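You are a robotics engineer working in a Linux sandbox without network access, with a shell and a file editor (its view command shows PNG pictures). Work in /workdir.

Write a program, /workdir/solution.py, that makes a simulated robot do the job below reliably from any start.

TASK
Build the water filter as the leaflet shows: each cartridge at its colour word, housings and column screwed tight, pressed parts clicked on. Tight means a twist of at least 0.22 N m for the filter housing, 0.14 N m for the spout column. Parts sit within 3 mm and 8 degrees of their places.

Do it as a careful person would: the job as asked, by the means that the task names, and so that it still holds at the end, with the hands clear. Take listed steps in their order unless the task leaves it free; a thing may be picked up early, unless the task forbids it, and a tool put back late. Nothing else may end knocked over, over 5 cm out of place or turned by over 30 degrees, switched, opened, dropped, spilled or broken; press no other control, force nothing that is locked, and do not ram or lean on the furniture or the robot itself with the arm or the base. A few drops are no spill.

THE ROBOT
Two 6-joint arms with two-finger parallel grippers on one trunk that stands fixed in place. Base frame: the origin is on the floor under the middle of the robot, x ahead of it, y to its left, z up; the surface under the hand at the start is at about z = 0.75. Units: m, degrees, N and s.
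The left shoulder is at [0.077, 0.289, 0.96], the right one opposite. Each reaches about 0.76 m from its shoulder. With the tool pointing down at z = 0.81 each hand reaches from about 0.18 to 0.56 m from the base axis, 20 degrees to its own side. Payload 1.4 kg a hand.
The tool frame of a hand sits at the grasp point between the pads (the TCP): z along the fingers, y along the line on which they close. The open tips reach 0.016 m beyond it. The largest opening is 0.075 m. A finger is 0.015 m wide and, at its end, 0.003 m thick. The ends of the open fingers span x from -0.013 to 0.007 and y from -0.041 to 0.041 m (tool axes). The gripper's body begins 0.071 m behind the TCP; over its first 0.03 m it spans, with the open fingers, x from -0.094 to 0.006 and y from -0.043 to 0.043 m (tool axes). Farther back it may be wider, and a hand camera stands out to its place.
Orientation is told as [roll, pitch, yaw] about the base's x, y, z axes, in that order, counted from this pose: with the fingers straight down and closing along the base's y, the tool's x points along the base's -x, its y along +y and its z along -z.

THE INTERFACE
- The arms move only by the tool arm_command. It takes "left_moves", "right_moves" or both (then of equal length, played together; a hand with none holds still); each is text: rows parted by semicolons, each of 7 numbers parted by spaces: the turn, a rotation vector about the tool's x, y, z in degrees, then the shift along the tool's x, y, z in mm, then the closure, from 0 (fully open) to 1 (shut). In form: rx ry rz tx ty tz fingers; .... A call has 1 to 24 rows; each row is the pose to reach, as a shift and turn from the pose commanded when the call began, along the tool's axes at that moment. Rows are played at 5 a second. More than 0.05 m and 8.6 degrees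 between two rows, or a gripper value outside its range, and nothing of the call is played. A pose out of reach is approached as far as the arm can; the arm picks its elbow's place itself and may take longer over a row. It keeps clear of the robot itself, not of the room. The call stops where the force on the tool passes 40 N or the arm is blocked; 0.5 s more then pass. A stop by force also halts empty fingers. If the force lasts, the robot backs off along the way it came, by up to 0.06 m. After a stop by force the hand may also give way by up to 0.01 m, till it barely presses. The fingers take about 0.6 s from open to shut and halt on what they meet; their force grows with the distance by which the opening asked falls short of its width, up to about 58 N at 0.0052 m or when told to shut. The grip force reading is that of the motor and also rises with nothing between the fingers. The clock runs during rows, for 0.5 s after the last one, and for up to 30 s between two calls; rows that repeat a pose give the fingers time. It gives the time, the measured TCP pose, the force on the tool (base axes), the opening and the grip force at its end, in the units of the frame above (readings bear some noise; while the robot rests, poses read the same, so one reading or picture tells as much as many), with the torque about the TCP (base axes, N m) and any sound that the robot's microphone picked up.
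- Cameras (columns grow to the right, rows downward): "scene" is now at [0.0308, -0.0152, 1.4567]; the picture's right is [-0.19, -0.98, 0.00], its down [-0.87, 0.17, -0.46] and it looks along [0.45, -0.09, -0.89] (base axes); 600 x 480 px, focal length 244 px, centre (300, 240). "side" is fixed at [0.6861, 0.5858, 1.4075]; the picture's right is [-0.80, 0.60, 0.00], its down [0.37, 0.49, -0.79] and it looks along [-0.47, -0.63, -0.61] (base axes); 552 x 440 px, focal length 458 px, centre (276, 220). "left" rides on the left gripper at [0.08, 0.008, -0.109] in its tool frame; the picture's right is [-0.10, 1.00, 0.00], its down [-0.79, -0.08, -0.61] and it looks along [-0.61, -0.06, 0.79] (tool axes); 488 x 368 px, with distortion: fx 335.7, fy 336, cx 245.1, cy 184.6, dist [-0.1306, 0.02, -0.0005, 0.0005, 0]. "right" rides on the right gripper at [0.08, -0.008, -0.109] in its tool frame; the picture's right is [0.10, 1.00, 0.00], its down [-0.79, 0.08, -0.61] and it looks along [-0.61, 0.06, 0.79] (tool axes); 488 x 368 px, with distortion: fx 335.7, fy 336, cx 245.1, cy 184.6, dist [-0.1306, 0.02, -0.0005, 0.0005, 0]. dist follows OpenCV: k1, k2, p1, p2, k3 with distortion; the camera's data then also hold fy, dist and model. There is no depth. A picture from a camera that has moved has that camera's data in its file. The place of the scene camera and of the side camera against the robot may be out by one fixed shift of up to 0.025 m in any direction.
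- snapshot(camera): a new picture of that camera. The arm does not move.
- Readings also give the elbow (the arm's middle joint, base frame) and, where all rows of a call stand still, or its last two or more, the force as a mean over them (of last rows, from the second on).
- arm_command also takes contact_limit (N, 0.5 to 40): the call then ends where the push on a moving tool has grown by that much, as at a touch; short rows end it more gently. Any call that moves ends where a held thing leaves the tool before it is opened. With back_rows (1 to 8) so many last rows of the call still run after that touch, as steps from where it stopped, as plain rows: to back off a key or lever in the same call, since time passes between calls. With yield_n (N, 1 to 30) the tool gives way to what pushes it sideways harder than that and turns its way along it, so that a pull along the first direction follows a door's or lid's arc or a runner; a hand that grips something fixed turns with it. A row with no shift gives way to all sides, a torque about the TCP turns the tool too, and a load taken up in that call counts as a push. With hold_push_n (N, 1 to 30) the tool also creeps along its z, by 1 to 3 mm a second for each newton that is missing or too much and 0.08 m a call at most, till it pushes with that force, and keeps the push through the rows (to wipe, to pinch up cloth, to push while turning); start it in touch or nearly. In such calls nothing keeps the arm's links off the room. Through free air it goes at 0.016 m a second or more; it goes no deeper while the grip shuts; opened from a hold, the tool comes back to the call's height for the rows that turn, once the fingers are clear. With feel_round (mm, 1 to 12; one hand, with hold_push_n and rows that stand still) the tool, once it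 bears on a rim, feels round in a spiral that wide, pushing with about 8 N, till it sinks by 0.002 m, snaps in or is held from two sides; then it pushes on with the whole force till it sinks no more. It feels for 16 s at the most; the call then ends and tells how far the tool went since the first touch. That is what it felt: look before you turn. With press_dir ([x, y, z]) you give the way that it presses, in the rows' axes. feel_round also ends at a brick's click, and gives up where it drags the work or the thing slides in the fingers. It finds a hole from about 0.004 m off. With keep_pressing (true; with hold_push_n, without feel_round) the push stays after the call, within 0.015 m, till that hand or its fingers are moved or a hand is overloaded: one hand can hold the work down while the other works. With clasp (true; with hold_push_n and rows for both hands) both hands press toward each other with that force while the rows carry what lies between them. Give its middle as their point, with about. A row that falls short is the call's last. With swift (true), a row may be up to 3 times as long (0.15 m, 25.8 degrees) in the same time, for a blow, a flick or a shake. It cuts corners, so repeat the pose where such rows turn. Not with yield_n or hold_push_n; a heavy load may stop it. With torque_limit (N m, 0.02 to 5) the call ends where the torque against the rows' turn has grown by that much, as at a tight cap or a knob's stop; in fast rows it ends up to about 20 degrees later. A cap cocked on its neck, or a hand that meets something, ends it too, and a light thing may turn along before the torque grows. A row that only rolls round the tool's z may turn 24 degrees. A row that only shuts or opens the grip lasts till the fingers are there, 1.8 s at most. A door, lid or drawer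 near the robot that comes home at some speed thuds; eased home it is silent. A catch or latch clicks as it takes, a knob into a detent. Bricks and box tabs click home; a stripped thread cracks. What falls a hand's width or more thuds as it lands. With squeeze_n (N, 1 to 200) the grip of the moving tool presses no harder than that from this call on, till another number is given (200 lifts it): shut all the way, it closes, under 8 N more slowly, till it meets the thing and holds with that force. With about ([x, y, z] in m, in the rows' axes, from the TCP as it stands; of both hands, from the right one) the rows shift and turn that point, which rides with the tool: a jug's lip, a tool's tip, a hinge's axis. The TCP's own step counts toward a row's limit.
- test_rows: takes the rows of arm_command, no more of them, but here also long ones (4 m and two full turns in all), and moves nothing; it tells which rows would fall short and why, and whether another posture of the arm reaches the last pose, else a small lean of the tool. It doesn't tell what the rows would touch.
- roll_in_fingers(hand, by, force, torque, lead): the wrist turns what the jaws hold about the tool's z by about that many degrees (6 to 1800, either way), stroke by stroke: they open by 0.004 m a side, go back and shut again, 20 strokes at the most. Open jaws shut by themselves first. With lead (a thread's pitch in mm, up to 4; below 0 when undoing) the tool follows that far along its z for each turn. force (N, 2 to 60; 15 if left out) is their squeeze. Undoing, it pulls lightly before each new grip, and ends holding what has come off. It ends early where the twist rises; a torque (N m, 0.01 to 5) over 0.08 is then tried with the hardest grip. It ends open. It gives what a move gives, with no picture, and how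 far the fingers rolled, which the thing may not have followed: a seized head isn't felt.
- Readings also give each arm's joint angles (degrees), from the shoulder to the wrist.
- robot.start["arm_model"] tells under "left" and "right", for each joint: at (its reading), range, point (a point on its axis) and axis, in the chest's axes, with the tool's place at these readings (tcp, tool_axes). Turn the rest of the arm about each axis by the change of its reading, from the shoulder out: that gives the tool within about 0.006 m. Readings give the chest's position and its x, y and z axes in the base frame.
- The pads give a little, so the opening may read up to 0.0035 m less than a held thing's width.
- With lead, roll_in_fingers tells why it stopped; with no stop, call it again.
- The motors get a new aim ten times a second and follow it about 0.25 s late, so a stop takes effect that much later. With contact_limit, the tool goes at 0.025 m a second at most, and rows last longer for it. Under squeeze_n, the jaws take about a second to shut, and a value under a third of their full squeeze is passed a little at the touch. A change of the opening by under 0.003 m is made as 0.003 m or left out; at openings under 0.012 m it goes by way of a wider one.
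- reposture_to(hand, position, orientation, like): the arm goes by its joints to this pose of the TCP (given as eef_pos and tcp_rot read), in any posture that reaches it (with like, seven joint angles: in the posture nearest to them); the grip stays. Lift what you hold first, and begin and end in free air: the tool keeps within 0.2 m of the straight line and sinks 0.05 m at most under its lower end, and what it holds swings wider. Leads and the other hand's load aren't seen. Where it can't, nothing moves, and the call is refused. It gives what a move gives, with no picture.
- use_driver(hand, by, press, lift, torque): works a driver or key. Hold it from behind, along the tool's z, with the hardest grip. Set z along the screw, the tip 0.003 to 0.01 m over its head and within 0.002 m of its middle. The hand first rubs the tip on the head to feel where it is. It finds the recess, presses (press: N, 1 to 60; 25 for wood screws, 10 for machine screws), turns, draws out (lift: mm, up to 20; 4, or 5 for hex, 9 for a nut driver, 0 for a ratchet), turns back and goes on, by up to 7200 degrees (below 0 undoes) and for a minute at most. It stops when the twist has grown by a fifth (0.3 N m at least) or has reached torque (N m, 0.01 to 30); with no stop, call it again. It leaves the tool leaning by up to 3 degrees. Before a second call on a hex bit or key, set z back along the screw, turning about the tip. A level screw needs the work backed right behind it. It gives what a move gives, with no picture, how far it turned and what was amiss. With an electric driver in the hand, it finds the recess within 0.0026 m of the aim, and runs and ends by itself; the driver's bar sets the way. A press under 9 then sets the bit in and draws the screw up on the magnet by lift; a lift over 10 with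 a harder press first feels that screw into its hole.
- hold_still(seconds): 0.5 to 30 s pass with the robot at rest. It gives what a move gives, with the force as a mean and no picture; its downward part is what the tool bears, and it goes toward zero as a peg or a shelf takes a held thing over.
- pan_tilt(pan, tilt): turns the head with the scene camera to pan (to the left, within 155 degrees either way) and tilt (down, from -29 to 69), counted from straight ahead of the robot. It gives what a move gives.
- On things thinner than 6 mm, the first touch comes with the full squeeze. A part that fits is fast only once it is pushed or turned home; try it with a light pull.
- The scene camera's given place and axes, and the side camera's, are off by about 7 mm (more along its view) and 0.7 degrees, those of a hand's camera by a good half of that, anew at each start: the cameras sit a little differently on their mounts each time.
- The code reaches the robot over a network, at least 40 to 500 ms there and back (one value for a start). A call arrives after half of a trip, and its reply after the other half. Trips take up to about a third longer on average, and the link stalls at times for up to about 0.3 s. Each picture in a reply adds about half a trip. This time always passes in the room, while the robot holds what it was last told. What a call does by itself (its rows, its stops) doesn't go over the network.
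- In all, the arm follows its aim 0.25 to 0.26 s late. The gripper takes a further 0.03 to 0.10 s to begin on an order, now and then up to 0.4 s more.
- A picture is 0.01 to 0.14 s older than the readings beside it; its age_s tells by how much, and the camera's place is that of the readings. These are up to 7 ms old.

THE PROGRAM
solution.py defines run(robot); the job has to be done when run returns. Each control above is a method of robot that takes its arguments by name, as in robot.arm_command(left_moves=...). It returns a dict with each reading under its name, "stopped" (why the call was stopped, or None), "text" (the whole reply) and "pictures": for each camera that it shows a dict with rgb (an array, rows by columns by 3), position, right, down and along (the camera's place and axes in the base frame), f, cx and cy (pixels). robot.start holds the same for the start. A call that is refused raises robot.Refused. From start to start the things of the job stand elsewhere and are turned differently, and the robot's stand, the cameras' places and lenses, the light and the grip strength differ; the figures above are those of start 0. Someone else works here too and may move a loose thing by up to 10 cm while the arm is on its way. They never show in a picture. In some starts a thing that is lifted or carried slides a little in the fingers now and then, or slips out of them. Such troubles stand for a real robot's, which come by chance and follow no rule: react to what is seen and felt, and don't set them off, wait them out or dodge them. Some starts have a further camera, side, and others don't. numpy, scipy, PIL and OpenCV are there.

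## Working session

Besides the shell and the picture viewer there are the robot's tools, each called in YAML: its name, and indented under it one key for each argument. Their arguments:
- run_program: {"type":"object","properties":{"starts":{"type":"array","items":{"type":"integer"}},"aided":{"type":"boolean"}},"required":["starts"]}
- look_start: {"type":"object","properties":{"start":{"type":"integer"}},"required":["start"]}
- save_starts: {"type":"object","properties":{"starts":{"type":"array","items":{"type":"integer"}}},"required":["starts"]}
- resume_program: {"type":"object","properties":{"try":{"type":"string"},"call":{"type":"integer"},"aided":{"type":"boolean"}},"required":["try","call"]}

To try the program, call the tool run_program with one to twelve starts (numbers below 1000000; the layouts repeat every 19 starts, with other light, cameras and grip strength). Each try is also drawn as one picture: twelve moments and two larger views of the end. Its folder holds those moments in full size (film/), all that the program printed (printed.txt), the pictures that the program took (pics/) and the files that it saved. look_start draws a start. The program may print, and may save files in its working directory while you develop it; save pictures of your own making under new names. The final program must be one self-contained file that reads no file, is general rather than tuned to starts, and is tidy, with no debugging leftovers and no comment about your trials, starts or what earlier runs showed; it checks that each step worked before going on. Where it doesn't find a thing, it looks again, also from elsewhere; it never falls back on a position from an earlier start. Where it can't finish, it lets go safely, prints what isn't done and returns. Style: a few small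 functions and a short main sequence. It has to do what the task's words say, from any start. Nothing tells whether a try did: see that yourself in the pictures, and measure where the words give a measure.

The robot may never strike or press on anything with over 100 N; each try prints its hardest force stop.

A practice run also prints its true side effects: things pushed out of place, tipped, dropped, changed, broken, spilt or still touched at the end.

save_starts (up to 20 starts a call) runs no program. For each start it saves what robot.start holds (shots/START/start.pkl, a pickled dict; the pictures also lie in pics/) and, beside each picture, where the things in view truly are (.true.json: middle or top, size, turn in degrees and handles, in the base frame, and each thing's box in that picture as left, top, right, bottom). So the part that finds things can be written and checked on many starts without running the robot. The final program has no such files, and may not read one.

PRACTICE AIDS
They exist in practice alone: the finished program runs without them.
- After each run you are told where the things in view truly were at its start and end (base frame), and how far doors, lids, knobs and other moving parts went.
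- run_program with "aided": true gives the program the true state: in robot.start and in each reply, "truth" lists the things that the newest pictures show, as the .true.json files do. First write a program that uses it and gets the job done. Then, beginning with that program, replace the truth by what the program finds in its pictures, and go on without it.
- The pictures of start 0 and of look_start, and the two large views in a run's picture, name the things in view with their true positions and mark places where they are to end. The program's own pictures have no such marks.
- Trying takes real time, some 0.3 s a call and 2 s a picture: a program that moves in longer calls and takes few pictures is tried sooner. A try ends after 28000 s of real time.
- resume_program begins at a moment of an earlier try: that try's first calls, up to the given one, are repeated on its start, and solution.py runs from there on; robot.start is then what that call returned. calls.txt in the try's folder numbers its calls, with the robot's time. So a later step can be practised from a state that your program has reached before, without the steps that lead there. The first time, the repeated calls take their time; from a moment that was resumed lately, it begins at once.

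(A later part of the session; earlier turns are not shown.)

View /workdir/v/a.png

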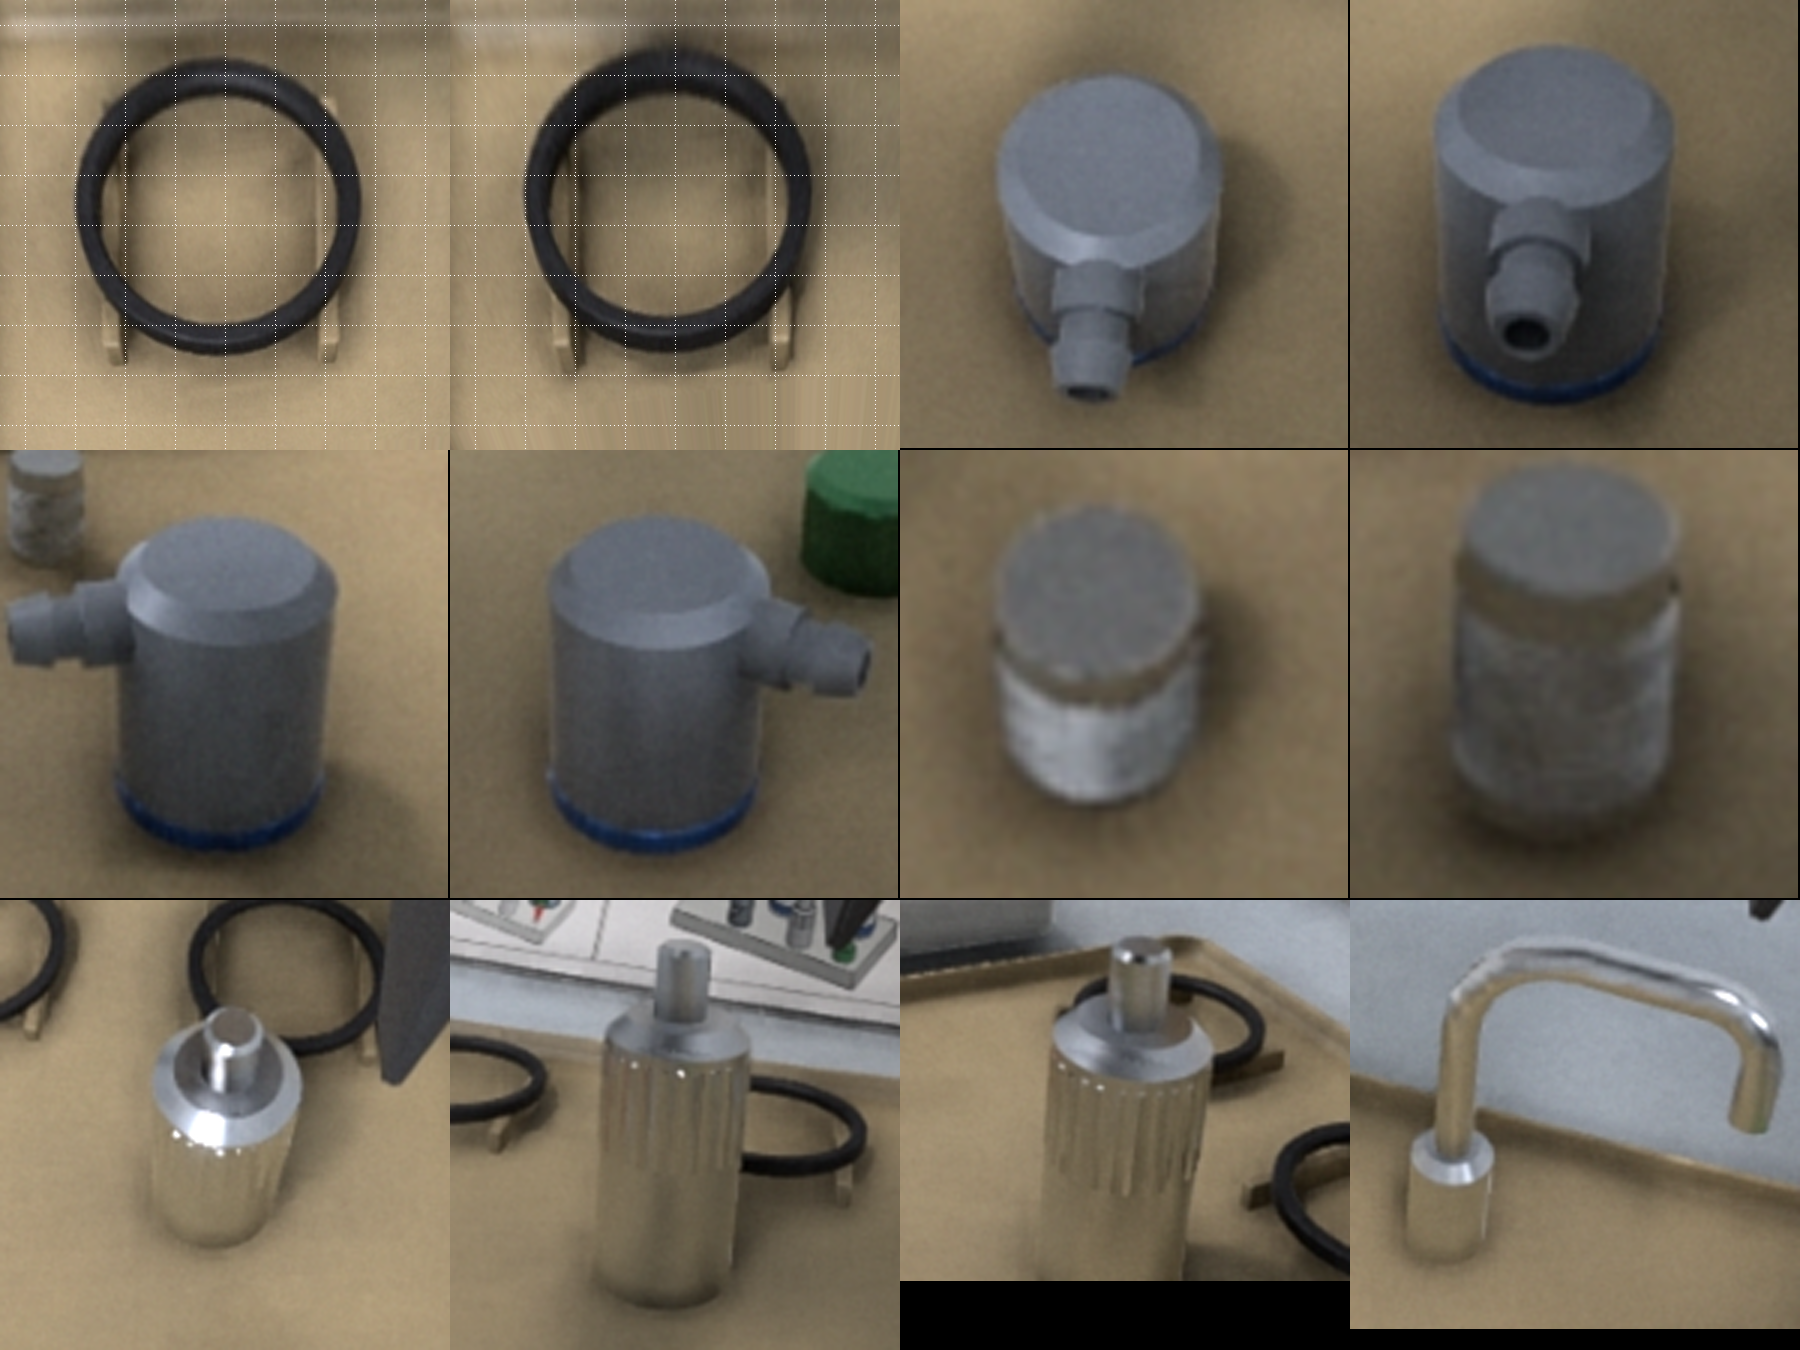

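```bash
cd /workdir; ls; cat b.sh; wc -l src/*; cat src/a_geometry.py src/b_words.py src/c_view.py
```

```text
__pycache__
b.sh
ba.pkl
ba.py
ba2.pkl
ba2.py
blob.py
calls.py
cm.pkl
core0.py
cov.py
cov2.py
cov3.py
dev.py
em.py
em2.py
em3.py
exp.py
fi.py
fr.py
fs.py
k2.py
kfit.py
kin.py
lay.py
mkwords.py
mos.py
off.py
p2.py
pics
prof.py
reach.py
runs
shots
solution.py
src
st.py
start0
t1.py
t2.py
t3.py
t4.py
t5.py
tri.py
v
vis.py
#!/bin/bash
cd /workdir; cat src/[a-z]_*.py src/dev.py "$@" > solution.py; python3 -m py_compile solution.py
   89 src/a_geometry.py
   25 src/b_words.py
    1 src/blob.py
  154 src/c_view.py
  119 src/d_rig.py
   28 src/dev.py
  138 src/e_hand.py
   37 src/exp1.py
   14 src/exp10.py
   21 src/exp11.py
   45 src/exp12.py
   71 src/exp13.py
   13 src/exp2.py
   30 src/exp3.py
   28 src/exp4.py
   14 src/exp5.py
   16 src/exp6.py
   19 src/exp7.py
   16 src/exp8.py
    7 src/exp9.py
   96 src/explib.py
  132 src/f_shapes.py
    7 src/hang.py
    0 src/words.txt
 1120 total
"""Builds the three-stage water filter with both arms, guided by the hand cameras."""
import base64
import zlib

import cv2
import numpy as np
from numpy import radians as rad
from numpy.linalg import inv, norm
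from scipy.spatial.transform import Rotation

MM = .001
UP = np.array([0., 0, 1])
TABLE = .75


# ---------------------------------------------------------------- frames and kinematics

def turn(axis, angle):
    """Rotation matrix about a coordinate axis."""
    i, j = (axis + 1) % 3, (axis + 2) % 3
    R = np.eye(3)
    R[i, i] = R[j, j] = np.cos(angle)
    R[j, i], R[i, j] = np.sin(angle), -np.sin(angle)
    return R


def frame(R=np.eye(3), p=(0, 0, 0)):
    T = np.eye(4)
    T[:3, :3], T[:3, 3] = R, p
    return T


def flat(x, y, z, yaw=0):
    """An upright frame."""
    return frame(turn(2, yaw), (x, y, z))


def twist(x):
    return frame(cv2.Rodrigues(np.array(x[:3], float))[0], x[3:6])


def untwist(T):
    return np.r_[Rotation.from_matrix(T[:3, :3]).as_rotvec(), T[:3, 3]]


def carry(T, points):
    return np.asarray(points) @ T[:3, :3].T + T[:3, 3]


def unit(v):
    return v / (norm(v, axis=-1, keepdims=True) + 1e-12)


def spread(degrees, millimetres):
    """Covariance of a twist from the scatter of its turn and of its shift."""
    return np.diag(np.r_[rad(degrees) * np.ones(3), np.multiply(millimetres, MM) * np.ones(3)] ** 2)


DOWN = np.diag([-1., 1, -1])
UPPER_ARM, FOREARM, WRIST, PALM = .264, np.array([.245, 0, .06]), .074, np.array([.044, 0, .1663])
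LOW, HIGH = rad([-140, -85, -62, -85, -84, -114]), rad([140, 115, 82, 85, 84, 114])


def tool(point, pitch=0, yaw=0):
    """Tool pose with the fingers leaning forward from straight down by pitch, toward the heading yaw (degrees)."""
    return frame(turn(2, rad(yaw)) @ turn(1, -rad(pitch)) @ DOWN, point)


def forward(q):
    """Tool pose, seen from the arm's first joint."""
    swing = turn(2, q[0])
    wrist = swing @ turn(1, q[1] + q[2] + q[3])
    R = wrist @ turn(2, q[4]) @ turn(0, q[5]) @ turn(1, np.pi / 2)
    arm = [.02, 0, 0] + turn(1, q[1])[:, 2] * UPPER_ARM + turn(1, q[1] + q[2]) @ FOREARM
    return frame(R, swing @ arm + wrist[:, 0] * WRIST + R @ PALM)


def inverse(T):
    w = T[:3, 3] - T[:3, :3] @ PALM
    swing = np.arctan2(w[1], w[0])
    z = turn(2, -swing) @ T[:3, 2]
    pitch, yaw = np.arctan2(-z[2], z[0]), np.arcsin(z[1])
    out, up, fore = norm(w[:2]) - .02 - WRIST * np.cos(pitch), w[2] + WRIST * np.sin(pitch), norm(FOREARM)
    bend = np.arccos(np.clip((out ** 2 + up ** 2 - UPPER_ARM ** 2 - fore ** 2) / (2 * UPPER_ARM * fore), -1, 1))
    shoulder = np.arctan2(out, up) - np.arctan2(fore * np.sin(bend), UPPER_ARM + fore * np.cos(bend))
    elbow = bend - np.arctan2(FOREARM[0], FOREARM[2])
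    roll = (turn(2, swing) @ turn(1, pitch) @ turn(2, yaw)).T @ T[:3, :3] @ turn(1, -np.pi / 2)
    return np.array([swing, shoulder, elbow, pitch - shoulder - elbow, yaw, np.arctan2(roll[2, 1], roll[1, 1])])


# ---------------------------------------------------------------- the base and its print

DECK = 30 * MM
SOCKETS = [np.array([x, 26, 30]) * MM for x in (-82, 0, 82)]
INLET, OUTLET, PIN = (np.array([x, -38, 30]) * MM for x in (-41, 41, 100))
LABELS = np.array([(-82, -11, 30), (0, -11, 30), (82, -11, 30), (-16, -42, 30), (16, -42, 30)]) * MM
# "1 WHITE", "2 BLACK", "3 ORANGE", "IN" and "OUT" as one strip of bits, four to the millimetre.
PRINT = (
    'c-pO2JC5T<5UoZ7+YXHF)WJaQBTP7f!1ht*2oow0L<$oq^aTv~DCS@ShdzRPuz^z=8<++Nw%@DfN2Ar+UXL3>0csXs{a#g3<X@b7ik*0oy|_jyaY'
    ';gBd-1Iu#Px0zn{#dqg+R1Y=bR)`gpUwD0l`sN3eyo$#jX73v!yr?4pzlc)G%#n-%<FSc@H}lJ`^D;>K-CMh0pbt7jb~_BSlsL#0X)D<B8+>id)Q'
    'CMbLL^!gyLOn&s9JQHY4F;k>7CP?6ZeJ{0jvPchKSh)^=MV?+Na9EGJBla{3Imhcr-6+@CsM7JXD<>q=4QHp*so#m{ATD^CZSv}t@A$X0WeN|7xf'
    'DPj~7CwAJ3PtqEY7G5cJ&B6gEQo8c_lxOUdNzFGW6gjg0}hYfApY1L0MZAzwfBwbDj@a&KJM{ID)$6Mn^wgLQtkp2w;qaL!Sqf{TLOLC*_H4%tR?'
    'Cb5?a9b2;GgEqvn7(QY23h`hJ9?+jvS+kv+k(ghvS1*3eEKJnGPE$iug9^{gX@loU)RQ#e(ou;=-ASbggDsKY~rI@|@kaswZC@9Cp^OtP`hP<;G|'
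    'U_NAJ&p@z&V1NyHSzPzJfagaQub8I5kVxl4LTR#JslM>tuk5>Mj5C@lsrbZZofF#orNI;b^HzH{MrZ}LtG9UWj+x+~nfa3<7eSnUnI;Vprg%i|u0'
    '`s`dCo+>7@4C;oRDe^fR?0aEz1lLgnke(B(Rm>`oQah4qILq#SYI*4+>$b5R5J4Nwd$N&(s<*xPI>25<{(miLG^njrul2hofeMeKQ(NiV>O+sKZ!'
    '%L<u&m_Pe(?j%)5X2sYdoFkm~xZ`nAA8lDcfAj4r>v1C~%UQ>p>j(yRv;xC-VP5Z^RYx0HD+c0#kdO^&;;_^WI6%!uF!@wH(2Jzb#JTx5%t3Do>&'
    'G1Ar5yzH1Diwx>*vs)Rq#hqn`wDTGQl1ZVC9ytiDcP~iTh88!%#J4p{9BrRq~nK3A3em^rLN1IZx_qT**eYcObc+(B?j0Kxx+kE-HBxXV_*ow!u@'
    'vYCiclho`=_IEZcz*xv6p5X+aiVvDYvqrlnQdIWC^%X4%q=NPFfikJmcPFKgFR+jV(nPjXXbbkE_p=QII(HY}n4!IM3n>^U)o&k*$sH)(f2&#;U0'
    'oy;>s6JD2=9+iqf{QgHEo=_S41Td3cX!?PscQjp*xPhimG<|#|djw!f{=cKk-?QT>8pl=1U7SS4-ybtCZPo5MGX})=(=aEyjM8ytfPUhTaN?J;#x'
    '&27QcM+PtUyT-Bd3!3=+>`<FX&WRI(2w8$TKN*u-d5uMK!gnZ<z2F?P@x%je(**Y44HiB)7>6J@sQ%n)T~a$<<E`Q$D(`nl{kozFJq6?|SWmd7AJ'
    '86$YvQ^SZHau6$V0fx0kk-W=<YFhji9fvfSmf6Coo#i1vo')
WORDS = np.unpackbits(np.frombuffer(zlib.decompress(base64.b85decode(PRINT)), np.uint8))[:597 * 41].reshape(-1, 41).T
WORDS = np.split(cv2.GaussianBlur(-WORDS.astype(np.float32), (0, 0), 2), [161, 322, 483, 532], axis=1)


# ---------------------------------------------------------------- pictures

class View:
    """A hand camera's picture, the pose it was taken from and a mask of what is not hidden in it."""

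    def __init__(self, picture, pose):
        self.rgb = cv2.GaussianBlur(picture['rgb'].astype(np.float32), (0, 0), .6)
        self.grey = np.log(self.rgb.mean(2) + 15)
        self.focal = np.array([picture['f'], picture['fy']])
        self.centre = np.array([picture['cx'], picture['cy']])
        self.lens = picture['dist'][:2]
        self.pose = pose
        self.clear, self.maps = np.ones(self.grey.shape, np.uint8), {}

    def project(self, points, T=np.eye(4)):
        """Pixels of points that are given in the frame T."""
        seen = carry(inv(self.pose) @ T, points)
        xy = np.clip(seen[..., :2] / np.maximum(seen[..., 2:], MM), -3, 3)
        r2 = (xy ** 2).sum(-1, keepdims=True)
        return xy * (1 + self.lens[0] * r2 + self.lens[1] * r2 ** 2) * self.focal + self.centre

    def hide(self, points, T=np.eye(4), margin=3):
        """Masks the convex body with these corners."""
        hull = cv2.convexHull(self.project(points, T).round().astype(np.int32))
        cv2.fillConvexPoly(self.clear, hull, 0)
        cv2.polylines(self.clear, [hull], True, 0, 2 * margin)

    def shows(self, pixels):
        return sample(self.clear, pixels, cv2.INTER_NEAREST, cv2.BORDER_CONSTANT) > 0

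    def lettering(self, T, half, step):
        """The fine detail round the origin of T's plane, seen square on, and where that is in sight."""
        u, v = np.meshgrid(*(np.arange(-round(h / step), round(h / step) + 1) * step for h in half))
        pixels = self.project(np.dstack([u, v, 0 * u]), T)
        patch = sample(self.grey, pixels)
        return patch - cv2.GaussianBlur(patch, (0, 0), 3 * MM / step), self.shows(pixels)

    def edges(self, outline, T, reach):
        """Seeks each point of an outline across its edge. Gives the pixel, the normal there and the contrast."""
        points, along, outward, cue = outline
        pixels = self.project(points, T)
        normal = unit(self.project(points + along * 1e-4, T) - pixels)[:, ::-1] * [1, -1]
        normal *= np.sign(((self.project(points + outward * 1e-4, T) - pixels) * normal).sum(1, keepdims=True))
        steps = np.arange(-reach - 1, reach + 1.1, .25)
        profile = sample(self.rgb, pixels[:, None] + steps[:, None] * normal[:, None], cv2.INTER_CUBIC)
        change = (profile[:, 6:] - profile[:, :-6]) / (profile.mean((1, 2), keepdims=True) + 15)
        rise = np.where(cue.any(1)[:, None], (change * cue[:, None]).sum(2), norm(change, axis=2))
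        best = (rise * (1 - .3 * (steps[3:-3] / reach) ** 2)).argmax(1)
        rows = np.arange(len(best))
        for _ in range(3):
            best = np.clip(best, 1, rise.shape[1] - 2)
            best += np.stack([rise[rows, best + k] for k in (-1, 0, 1)]).argmax(0) - 1
        found = pixels + steps[best + 3, None] * normal
        inside = (best > 0) & (best < rise.shape[1] - 1)
        return found, normal, np.where(self.shows(pixels), np.maximum(rise[rows, best], 0) * inside, np.nan)


def sample(image, pixels, mode=cv2.INTER_LINEAR, border=cv2.BORDER_REPLICATE):
    grid = pixels.astype(np.float32).reshape(-1, pixels.shape[-2], 2)
    return cv2.remap(image, grid, None, mode, borderMode=border).reshape(pixels.shape[:-1] + image.shape[2:])


def circle(centre, radius, cue, count=36):
    """Outline of a level circle: points, tangents, outward directions and the change of colour going outward."""
    angle = np.arange(count) * 2 * np.pi / count
    out = np.c_[np.cos(angle), np.sin(angle), 0 * angle]
    return centre + radius * out, out[:, [1, 0, 2]] * [-1, 1, 0], out, np.ones((count, 3)) * cue


def join(outlines):
    return tuple(np.vstack(column) for column in zip(*outlines))


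def adjust(view, T, doubt, match, reaches, guess=None):
    """Fits the pose T of a thing to what match() finds of it in the picture, within the covariance doubt.
    Gives the twist that corrects T, its covariance and the last misses in pixels."""
    x, prior = untwist(inv(T) @ (T if guess is None else guess)), inv(doubt)
    for reach in reaches:
        points, pixels, normals, weights = match(T @ twist(x), reach)

        def miss(x):
            return ((view.project(points, T @ twist(x)) - pixels) * normals).sum(1)

        for scale in np.linspace(max(reach / 2, .5), max(reach / 6, .5), 4):
            misses = miss(x)
            J = np.array([(miss(x + d * 1e-6) - misses) / 1e-6 for d in np.eye(6)])
            weighted = J * weights / (scale ** 2 + misses ** 2)
            left = inv(prior + weighted @ J.T)
            x = x - left @ (prior @ x + weighted @ misses)
    return x, left, miss(x)


def edge_matches(view, outline, T, reach):
    pixels, normals, contrast = view.edges(outline, T, reach)
    good = contrast > .05
    return outline[0][good], pixels[good], normals[good], np.minimum(contrast[good] / .3, 1) * .5


def peak(scores):
    """Height and place, finer than a cell, of the highest score."""
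    y, x = np.unravel_index(scores[1:-1, 1:-1].argmax(), np.subtract(scores.shape, 2))
    near = scores[y:y + 3, x:x + 3]
    shift = [(a - c) / min(2 * (a + c - 2 * b), -1e-6) for a, b, c in (near[1], near[:, 1])]
    return near[1, 1], np.array([x + 1, y + 1]) + np.clip(shift, -1, 1)


def read_labels(view, base, reach):
    """The labels that are seen within reach of their places: (label, word, pixel)."""
    found = []
    for label, place in enumerate(LABELS):
        words = (0, 1, 2) if label < 3 else (label,)
        rows, columns = WORDS[label].shape
        patch, seen = view.lettering(base @ frame(p=place), np.array([columns - 1, rows - 1]) * MM / 8 + reach, MM / 4)
        fits = [(*peak(cv2.matchTemplate(patch, WORDS[word], cv2.TM_CCOEFF_NORMED)), word) for word in words]
        score, at, word = max(fits, key=lambda fit: fit[0])
        x, y = at.round().astype(int)
        if score > (.65 if reach > 6 * MM else .72) and seen[y:y + rows, x:x + columns][6:-6, 6:-6].mean() > .9:
            shift = (at - np.subtract(patch.shape, (rows, columns))[::-1] / 2) * MM / 4
            found.append((label, word, view.project(place + [*shift, 0], base)))
    return found


def seek_base(view):
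    """Searches a whole picture for the collars and the print of the base, in every heading. Gives the best pose."""
    ray = view.pose[:3, :3] @ unit(np.array([0, -.15, 1]))
    middle = view.pose[:3, 3] + ray * (TABLE + DECK - view.pose[2, 3]) / min(ray[2], -.4)
    grain = np.random.default_rng(0).normal(0, .012, (501, 501)).astype(np.float32)

    def spun(image, degrees):
        return cv2.warpAffine(image, cv2.getRotationMatrix2D((250, 250), degrees, 1), image.shape)

    def likeness(patch, template):
        template = cv2.GaussianBlur(template.astype(np.float32), (0, 0), .8)
        scores = cv2.matchTemplate(patch + grain, template - cv2.GaussianBlur(template, (0, 0), 3), cv2.TM_CCOEFF_NORMED)
        scores = np.pad(np.maximum(scores - .25, 0), [(n // 2, (n - 1) // 2) for n in template.shape])
        return cv2.GaussianBlur(cv2.dilate(scores, np.ones((9, 9))), (0, 0), 3)

    deck, rims = (np.multiply(*view.lettering(flat(*middle[:2], TABLE + z), (.25, .25), MM)) for z in (DECK, .043))
    radius = norm(np.mgrid[-27:28, -27:28], axis=0)
    socket = likeness(rims, np.interp(radius, (19.5, 20.5, 22.5, 23.5), (0, 1, 1, .5)))
    port = likeness(rims, np.interp(radius[14:-14, 14:-14], (6.5, 7.5, 10, 11), (0, 1, 1, .6)))
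    words = [np.pad(cv2.resize(word, None, fx=.25, fy=.25, interpolation=cv2.INTER_AREA), 3) for word in WORDS]
    best = (-1, None)
    for degrees in range(0, 360, 5):
        maps = [likeness(spun(deck, degrees), word) for word in words]
        maps = [np.max(maps[:3], 0)] * 3 + [m / 2 for m in maps[3:]] + [spun(socket, degrees)] * 3 + [spun(port, degrees)] * 2
        total = sum(cv2.warpAffine(m, np.c_[np.eye(2), -place[:2] / MM], m.shape)
                    for m, place in zip(maps, [*LABELS, *SOCKETS, INLET, OUTLET]))
        score, at = peak(total)
        if score > best[0]:
            best = score, flat(*middle[:2], TABLE, rad(degrees)) @ flat(*(at - 250) * MM, 0)
    return best
```

```bash
cd /workdir; cat src/d_rig.py src/e_hand.py
```

```text
# ---------------------------------------------------------------- calibration

BRIGHTER = unit(np.ones(3))


def finger_outline():
    """The silhouette of the open fingers in the tool frame."""
    lines = []
    for side in (-1, 1):
        outer = [(7.4 - .08 * z, side * (37.5 + thick), z) for z, thick in ((10, 3), (4, 3.5), (-3, 4.2), (-10, 4.9))]
        inner = [(x, side * 37.5, z) for x, z in ((-10, 8.5), (-15, 2.5), (-21, -5.5), (-26, -13))]
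        for line, out in ((outer, side), (inner, -side)):
            lines.append((np.array(line) * MM, unit(np.gradient(line, axis=0)), np.tile([0, out, 0], (4, 1))))
        tip = [(6.3, side * y, 13.7) for y in (38.8, 39, 39.2)]
        lines.append((np.array(tip) * MM, np.tile([0, 1, 0], (3, 1)), np.tile([1, 0, 1], (3, 1))))
    return join([(*line, np.tile(BRIGHTER, (len(line[0]), 1))) for line in lines])


def finger_body(width, side):
    """Corners of one finger in the tool frame, as two convex pieces: its tip and its root."""
    def ring(z, near, far, thick):
        return [(x, side * (width / MM / 2 + y), z) for x in (near, far) for y in (0, thick)]
    knee = ring(-17, 9, -29, 6)
    return np.array(ring(14, 6.5, -6, 3) + knee) * MM, np.array(knee + ring(-52, 12, -54, 19)) * MM


class Rig:
    """Kalman filter for what the readings do not tell: for each arm the errors of its joints, of its root and of
    its camera's mount and a little play, and the place of the filter's base."""

    ARM = {'left': slice(0, 24), 'right': slice(24, 48)}
    ROOT = {'left': flat(.06, .3, .96), 'right': flat(.06, -.3, .96)}
    PLAY = np.diag(spread(.12, .45))

    def __init__(self):
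        arm = np.r_[rad([1, 1.2, 1.2, 2, 2, 2]) ** 2, np.diag(spread(.6, 5)), np.diag(spread(.5, (4, 3, 5))), self.PLAY]
        self.x = np.zeros(51)
        self.P = np.diag(np.r_[arm, arm, 1, 1, 1])
        self.words = np.zeros((3, 3))

    def tool(self, side, q, x=None):
        errors = (self.x if x is None else x)[self.ARM[side]]
        return self.ROOT[side] @ twist(errors[6:12]) @ forward(q + errors[:6]) @ twist(errors[18:])

    def joints(self, side, T):
        errors = self.x[self.ARM[side]]
        return inverse(inv(self.ROOT[side] @ twist(errors[6:12])) @ T @ inv(twist(errors[18:]))) - errors[:6]

    def mount(self, hand, x=None):
        return hand.mount @ twist((self.x if x is None else x)[self.ARM[hand.side]][12:18])

    def camera(self, hand, x=None):
        return self.tool(hand.side, hand.q, x) @ self.mount(hand, x)

    def base(self, x=None):
        x, y, yaw = (self.x if x is None else x)[48:]
        return flat(x, y, TABLE, yaw)

    def loosen_base(self, millimetres, degrees, pose=None):
        if pose is not None:
            self.x[48:] = *pose[:2, 3], np.arctan2(pose[1, 0], pose[0, 0])
        self.P[48:, 48:] += np.diag(np.diag(spread(degrees, millimetres))[[3, 4, 2]])

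    def observe(self, view, sight, match, reaches, accept, guess=None):
        """Updates the state from a thing whose pose in the camera's frame is sight(state)."""
        seen = sight(self.x)
        H = np.array([untwist(inv(seen) @ sight(self.x + d * 1e-6)) / 1e-6 for d in np.eye(len(self.x))]).T
        doubt = H @ self.P @ H.T
        change, left, misses = adjust(view, view.pose @ seen, doubt, match, reaches, guess)
        if not accept(misses) or change @ inv(doubt) @ change > 50:
            return False
        gain = self.P @ H.T @ inv(doubt)
        self.x = self.x + gain @ change
        self.P = self.P - gain @ (doubt - left) @ gain.T
        return True

    def see_fingers(self, hand, view, reaches):
        outline = finger_outline()
        done = self.observe(view, lambda x: inv(self.mount(hand, x)),
                            lambda T, reach: edge_matches(view, outline, T, reach), reaches,
                            lambda misses: (abs(misses) < 1.5).sum() >= len(outline[0]) - 1)
        view.pose = self.camera(hand)
        return done

    def see_base(self, hand, view, rims, reaches, guess=None):
        """Fits the base by its labels and by these rims. True if it was seen well."""
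        play = slice(self.ARM[hand.side].stop - 6, self.ARM[hand.side].stop)
        self.x[play] = self.P[play] = self.P[:, play] = 0
        self.P[play, play] = np.diag(self.PLAY)
        labels = []

        def match(T, reach):
            labels[:] = read_labels(view, T, (reach + 1) * MM)
            found = [(LABELS[[label, label]], [pixel, pixel], np.eye(2), [3, 3]) for label, _, pixel in labels]
            if reach < 6 or not found:
                found.append(edge_matches(view, rims, T, reach))
            return tuple(np.concatenate(column) for column in zip(*found))

        def accept(misses):
            return labels and abs(misses[:2 * len(labels)]).max() < 1.5 and len(labels) + (abs(misses) < .7).sum() / 30 > 2

        done = self.observe(view, lambda x: inv(self.camera(hand, x)) @ self.base(x), match, reaches, accept, guess)
        view.pose = self.camera(hand)
        for label, word, _ in labels:
            if done and label < 3:
                self.words[word, label] += 1
        return done


def base_rims(places):
    """The edges of the collars of these sockets and ports."""
    rims = []
    for place in places:
        height, inner, outer, count = (14, 20, 23, 36) if place[1] > 0 else (11.2, 6.9, 10.5, 18)
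        centre = place + UP * height * MM
        rims += [circle(centre, inner * MM, BRIGHTER, count), circle(centre, outer * MM, -BRIGHTER, count)]
    return join(rims)


# ---------------------------------------------------------------- one arm

FRICTION = rad([.27, .8, .58, .42, .35, .35])
STIFFNESS = np.array([80, 80, 80, 10, 10, 10])
BACKLASH = rad([.07, 0, 0, 0, 0, 0])
OPEN = 75 * MM


def camera_pose(picture):
    u, _, v = np.linalg.svd(np.c_[picture['right'], picture['down'], picture['along']])
    return frame(u @ v, picture['position'])


class Hand:
    """One arm. It takes and gives true poses, and leads each joint by as much as friction holds it back."""

    def __init__(self, robot, rig, side):
        self.robot, self.rig, self.side, self.root = robot, rig, side, Rig.ROOT[side]
        self.way, self.read, self.closure, self.trust, self.aligned = np.zeros(6), None, 0, 1, False
        self.note(robot.start)
        self.aim = self.read.copy()
        self.mount = inv(self.root @ forward(self.read)) @ camera_pose(robot.start['pictures'][side])

    def note(self, reply):
        turned = Rotation.from_euler('xyz', reply[self.side + '_tcp_rot'], degrees=True).as_matrix()
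        self.note_pose(frame(turned @ DOWN, reply[self.side + '_eef_pos']))
        self.width, self.reply = reply[self.side + '_width'], reply

    def note_pose(self, T):
        read = inverse(inv(self.root) @ T)
        if self.read is not None:
            self.way = np.where(abs(read - self.read) > rad(.15), np.sign(read - self.read), self.way)
        self.read, self.q = read, read - BACKLASH * self.way

    @property
    def pose(self):
        return self.rig.tool(self.side, self.q)

    def reaches(self, T):
        q = self.rig.joints(self.side, T)
        return bool(np.all((q > LOW) & (q < HIGH)))

    def send(self, aims, **options):
        """Plays these joint aims as rows."""
        back, rows = inv(forward(self.aim)), []
        for aim in aims:
            x = untwist(back @ forward(aim))
            rows.append(' '.join(f'{v:.3f}' for v in (*np.degrees(x[:3]), *x[3:] / MM, self.closure)))
        reply = self.robot.arm_command(**{self.side + '_moves': '; '.join(rows)}, **options)
        self.note(reply)
        self.aim = aims[-1].copy()
        if reply['stopped'] or 'hold_push_n' in options:
            self.aim, self.trust = self.read.copy(), 0
        return reply

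    def follow(self, poses, free=True, **options):
        """Moves through these poses. After a free move, the joints' lag shows where the aim really is."""
        start, at, aims = self.q, self.q.copy(), []
        lead = self.aim - self.q
        for pose in poses:
            q = np.clip(self.rig.joints(self.side, pose), LOW - .02, HIGH + .02)
            going = abs(q - at) > rad(.07)
            lead[going], at[going] = (FRICTION * np.sign(q - at))[going], q[going]
            aims += in_steps(aims[-1] if aims else self.aim, q + lead)
        aims.append(aims[-1])
        for k in range(0, len(aims), 24):
            reply = self.send(aims[k:k + 24], **options)
            if reply['stopped']:
                return reply
        if free:
            slid = (abs(self.q - start) > rad(1)) & (abs(lead) == FRICTION)
            self.aim += slid * (.5 if self.trust else 1) * (self.q + lead - self.aim)
            self.aim, self.trust = self.q + np.clip(self.aim - self.q, -1.3 * FRICTION, 1.3 * FRICTION), 1
        return reply

    def go(self, *goals, step=35 * MM, **options):
        poses = [self.pose]
        for goal in goals:
            poses += sweep(self.root, poses[-1], goal, step)
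        return self.follow(poses[1:], **options)

    def strain(self, T, point, force):
        """The joint aims with which the hand, at the pose T, pushes with this force at this point."""
        q, local = self.rig.joints(self.side, T), carry(inv(T), point)
        moves = [(carry(self.rig.tool(self.side, q + d * 1e-6), local) - point) / 1e-6 for d in np.eye(6)]
        return q + np.array(moves) @ force / STIFFNESS

    def play(self, *aims, rest=1, **options):
        """Goes through these joint aims, and rests at the last."""
        rows = [self.aim]
        for aim in aims:
            rows += in_steps(rows[-1], aim)
        return self.send(rows[1:] + rows[-1:] * rest, **options)

    def jaws(self, width, **options):
        self.closure = round(float(np.clip(1 - width / OPEN, 0, 1)), 3)
        return self.send([self.aim] * 2, **options)

    def look(self):
        """A new picture, with the gripper masked."""
        picture = self.robot.snapshot(camera=self.side)['pictures'][self.side]
        self.note_pose(camera_pose(picture) @ inv(self.mount))
        view = View(picture, self.rig.camera(self))
        if not self.aligned and self.width > OPEN - MM / 2:
            self.aligned = self.rig.see_fingers(self, view, (16, 8, 4, 2))
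        for piece in finger_body(self.width, -1) + finger_body(self.width, 1):
            view.hide(piece, self.pose)
        view.hide(np.array([(x, y, z) for x in (12, -60) for y in (-75, 75) for z in (-50, -70)]) * MM, self.pose)
        return view


def in_steps(start, end):
    """Joint aims from start to end, near enough to each other for one row each."""
    x = untwist(inv(forward(start)) @ forward(end))
    count = int(max(norm(x[:3]) / rad(8), norm(x[3:]) / (46 * MM))) + 1
    return [start + (end - start) * k / count for k in range(1, count + 1)]


def sweep(root, start, end, step):
    """Poses from start to end, eased, on an arc round the arm's first joint."""
    def polar(T):
        x, y, z = T[:3, 3] - root[:3, 3]
        return np.array([np.hypot(x, y), np.arctan2(y, x), z]), turn(2, -np.arctan2(y, x)) @ T[:3, :3]

    (a, Ra), (b, Rb) = polar(start), polar(end)
    roll = inverse(inv(root) @ end)[5] - inverse(inv(root) @ start)[5]
    lean = Rotation.from_matrix(Ra.T @ Rb @ turn(2, -roll)).as_rotvec()
    length = norm((b - a) * [1, max(a[0], b[0]), 1])
    count = int(1.25 * max(length / step, (norm(lean) + abs(roll - b[1] + a[1])) / rad(7.5))) + 1
    poses = []
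    for t in np.arange(1, count + 1) / count:
        t = .5 * t + .5 * t * t * (3 - 2 * t)
        out, swing, z = a + (b - a) * t
        R = turn(2, swing) @ Ra @ Rotation.from_rotvec(lean * t).as_matrix() @ turn(2, roll * t)
        poses.append(frame(R, root[:3, 3] + [out * np.cos(swing), out * np.sin(swing), z]))
    return poses
```

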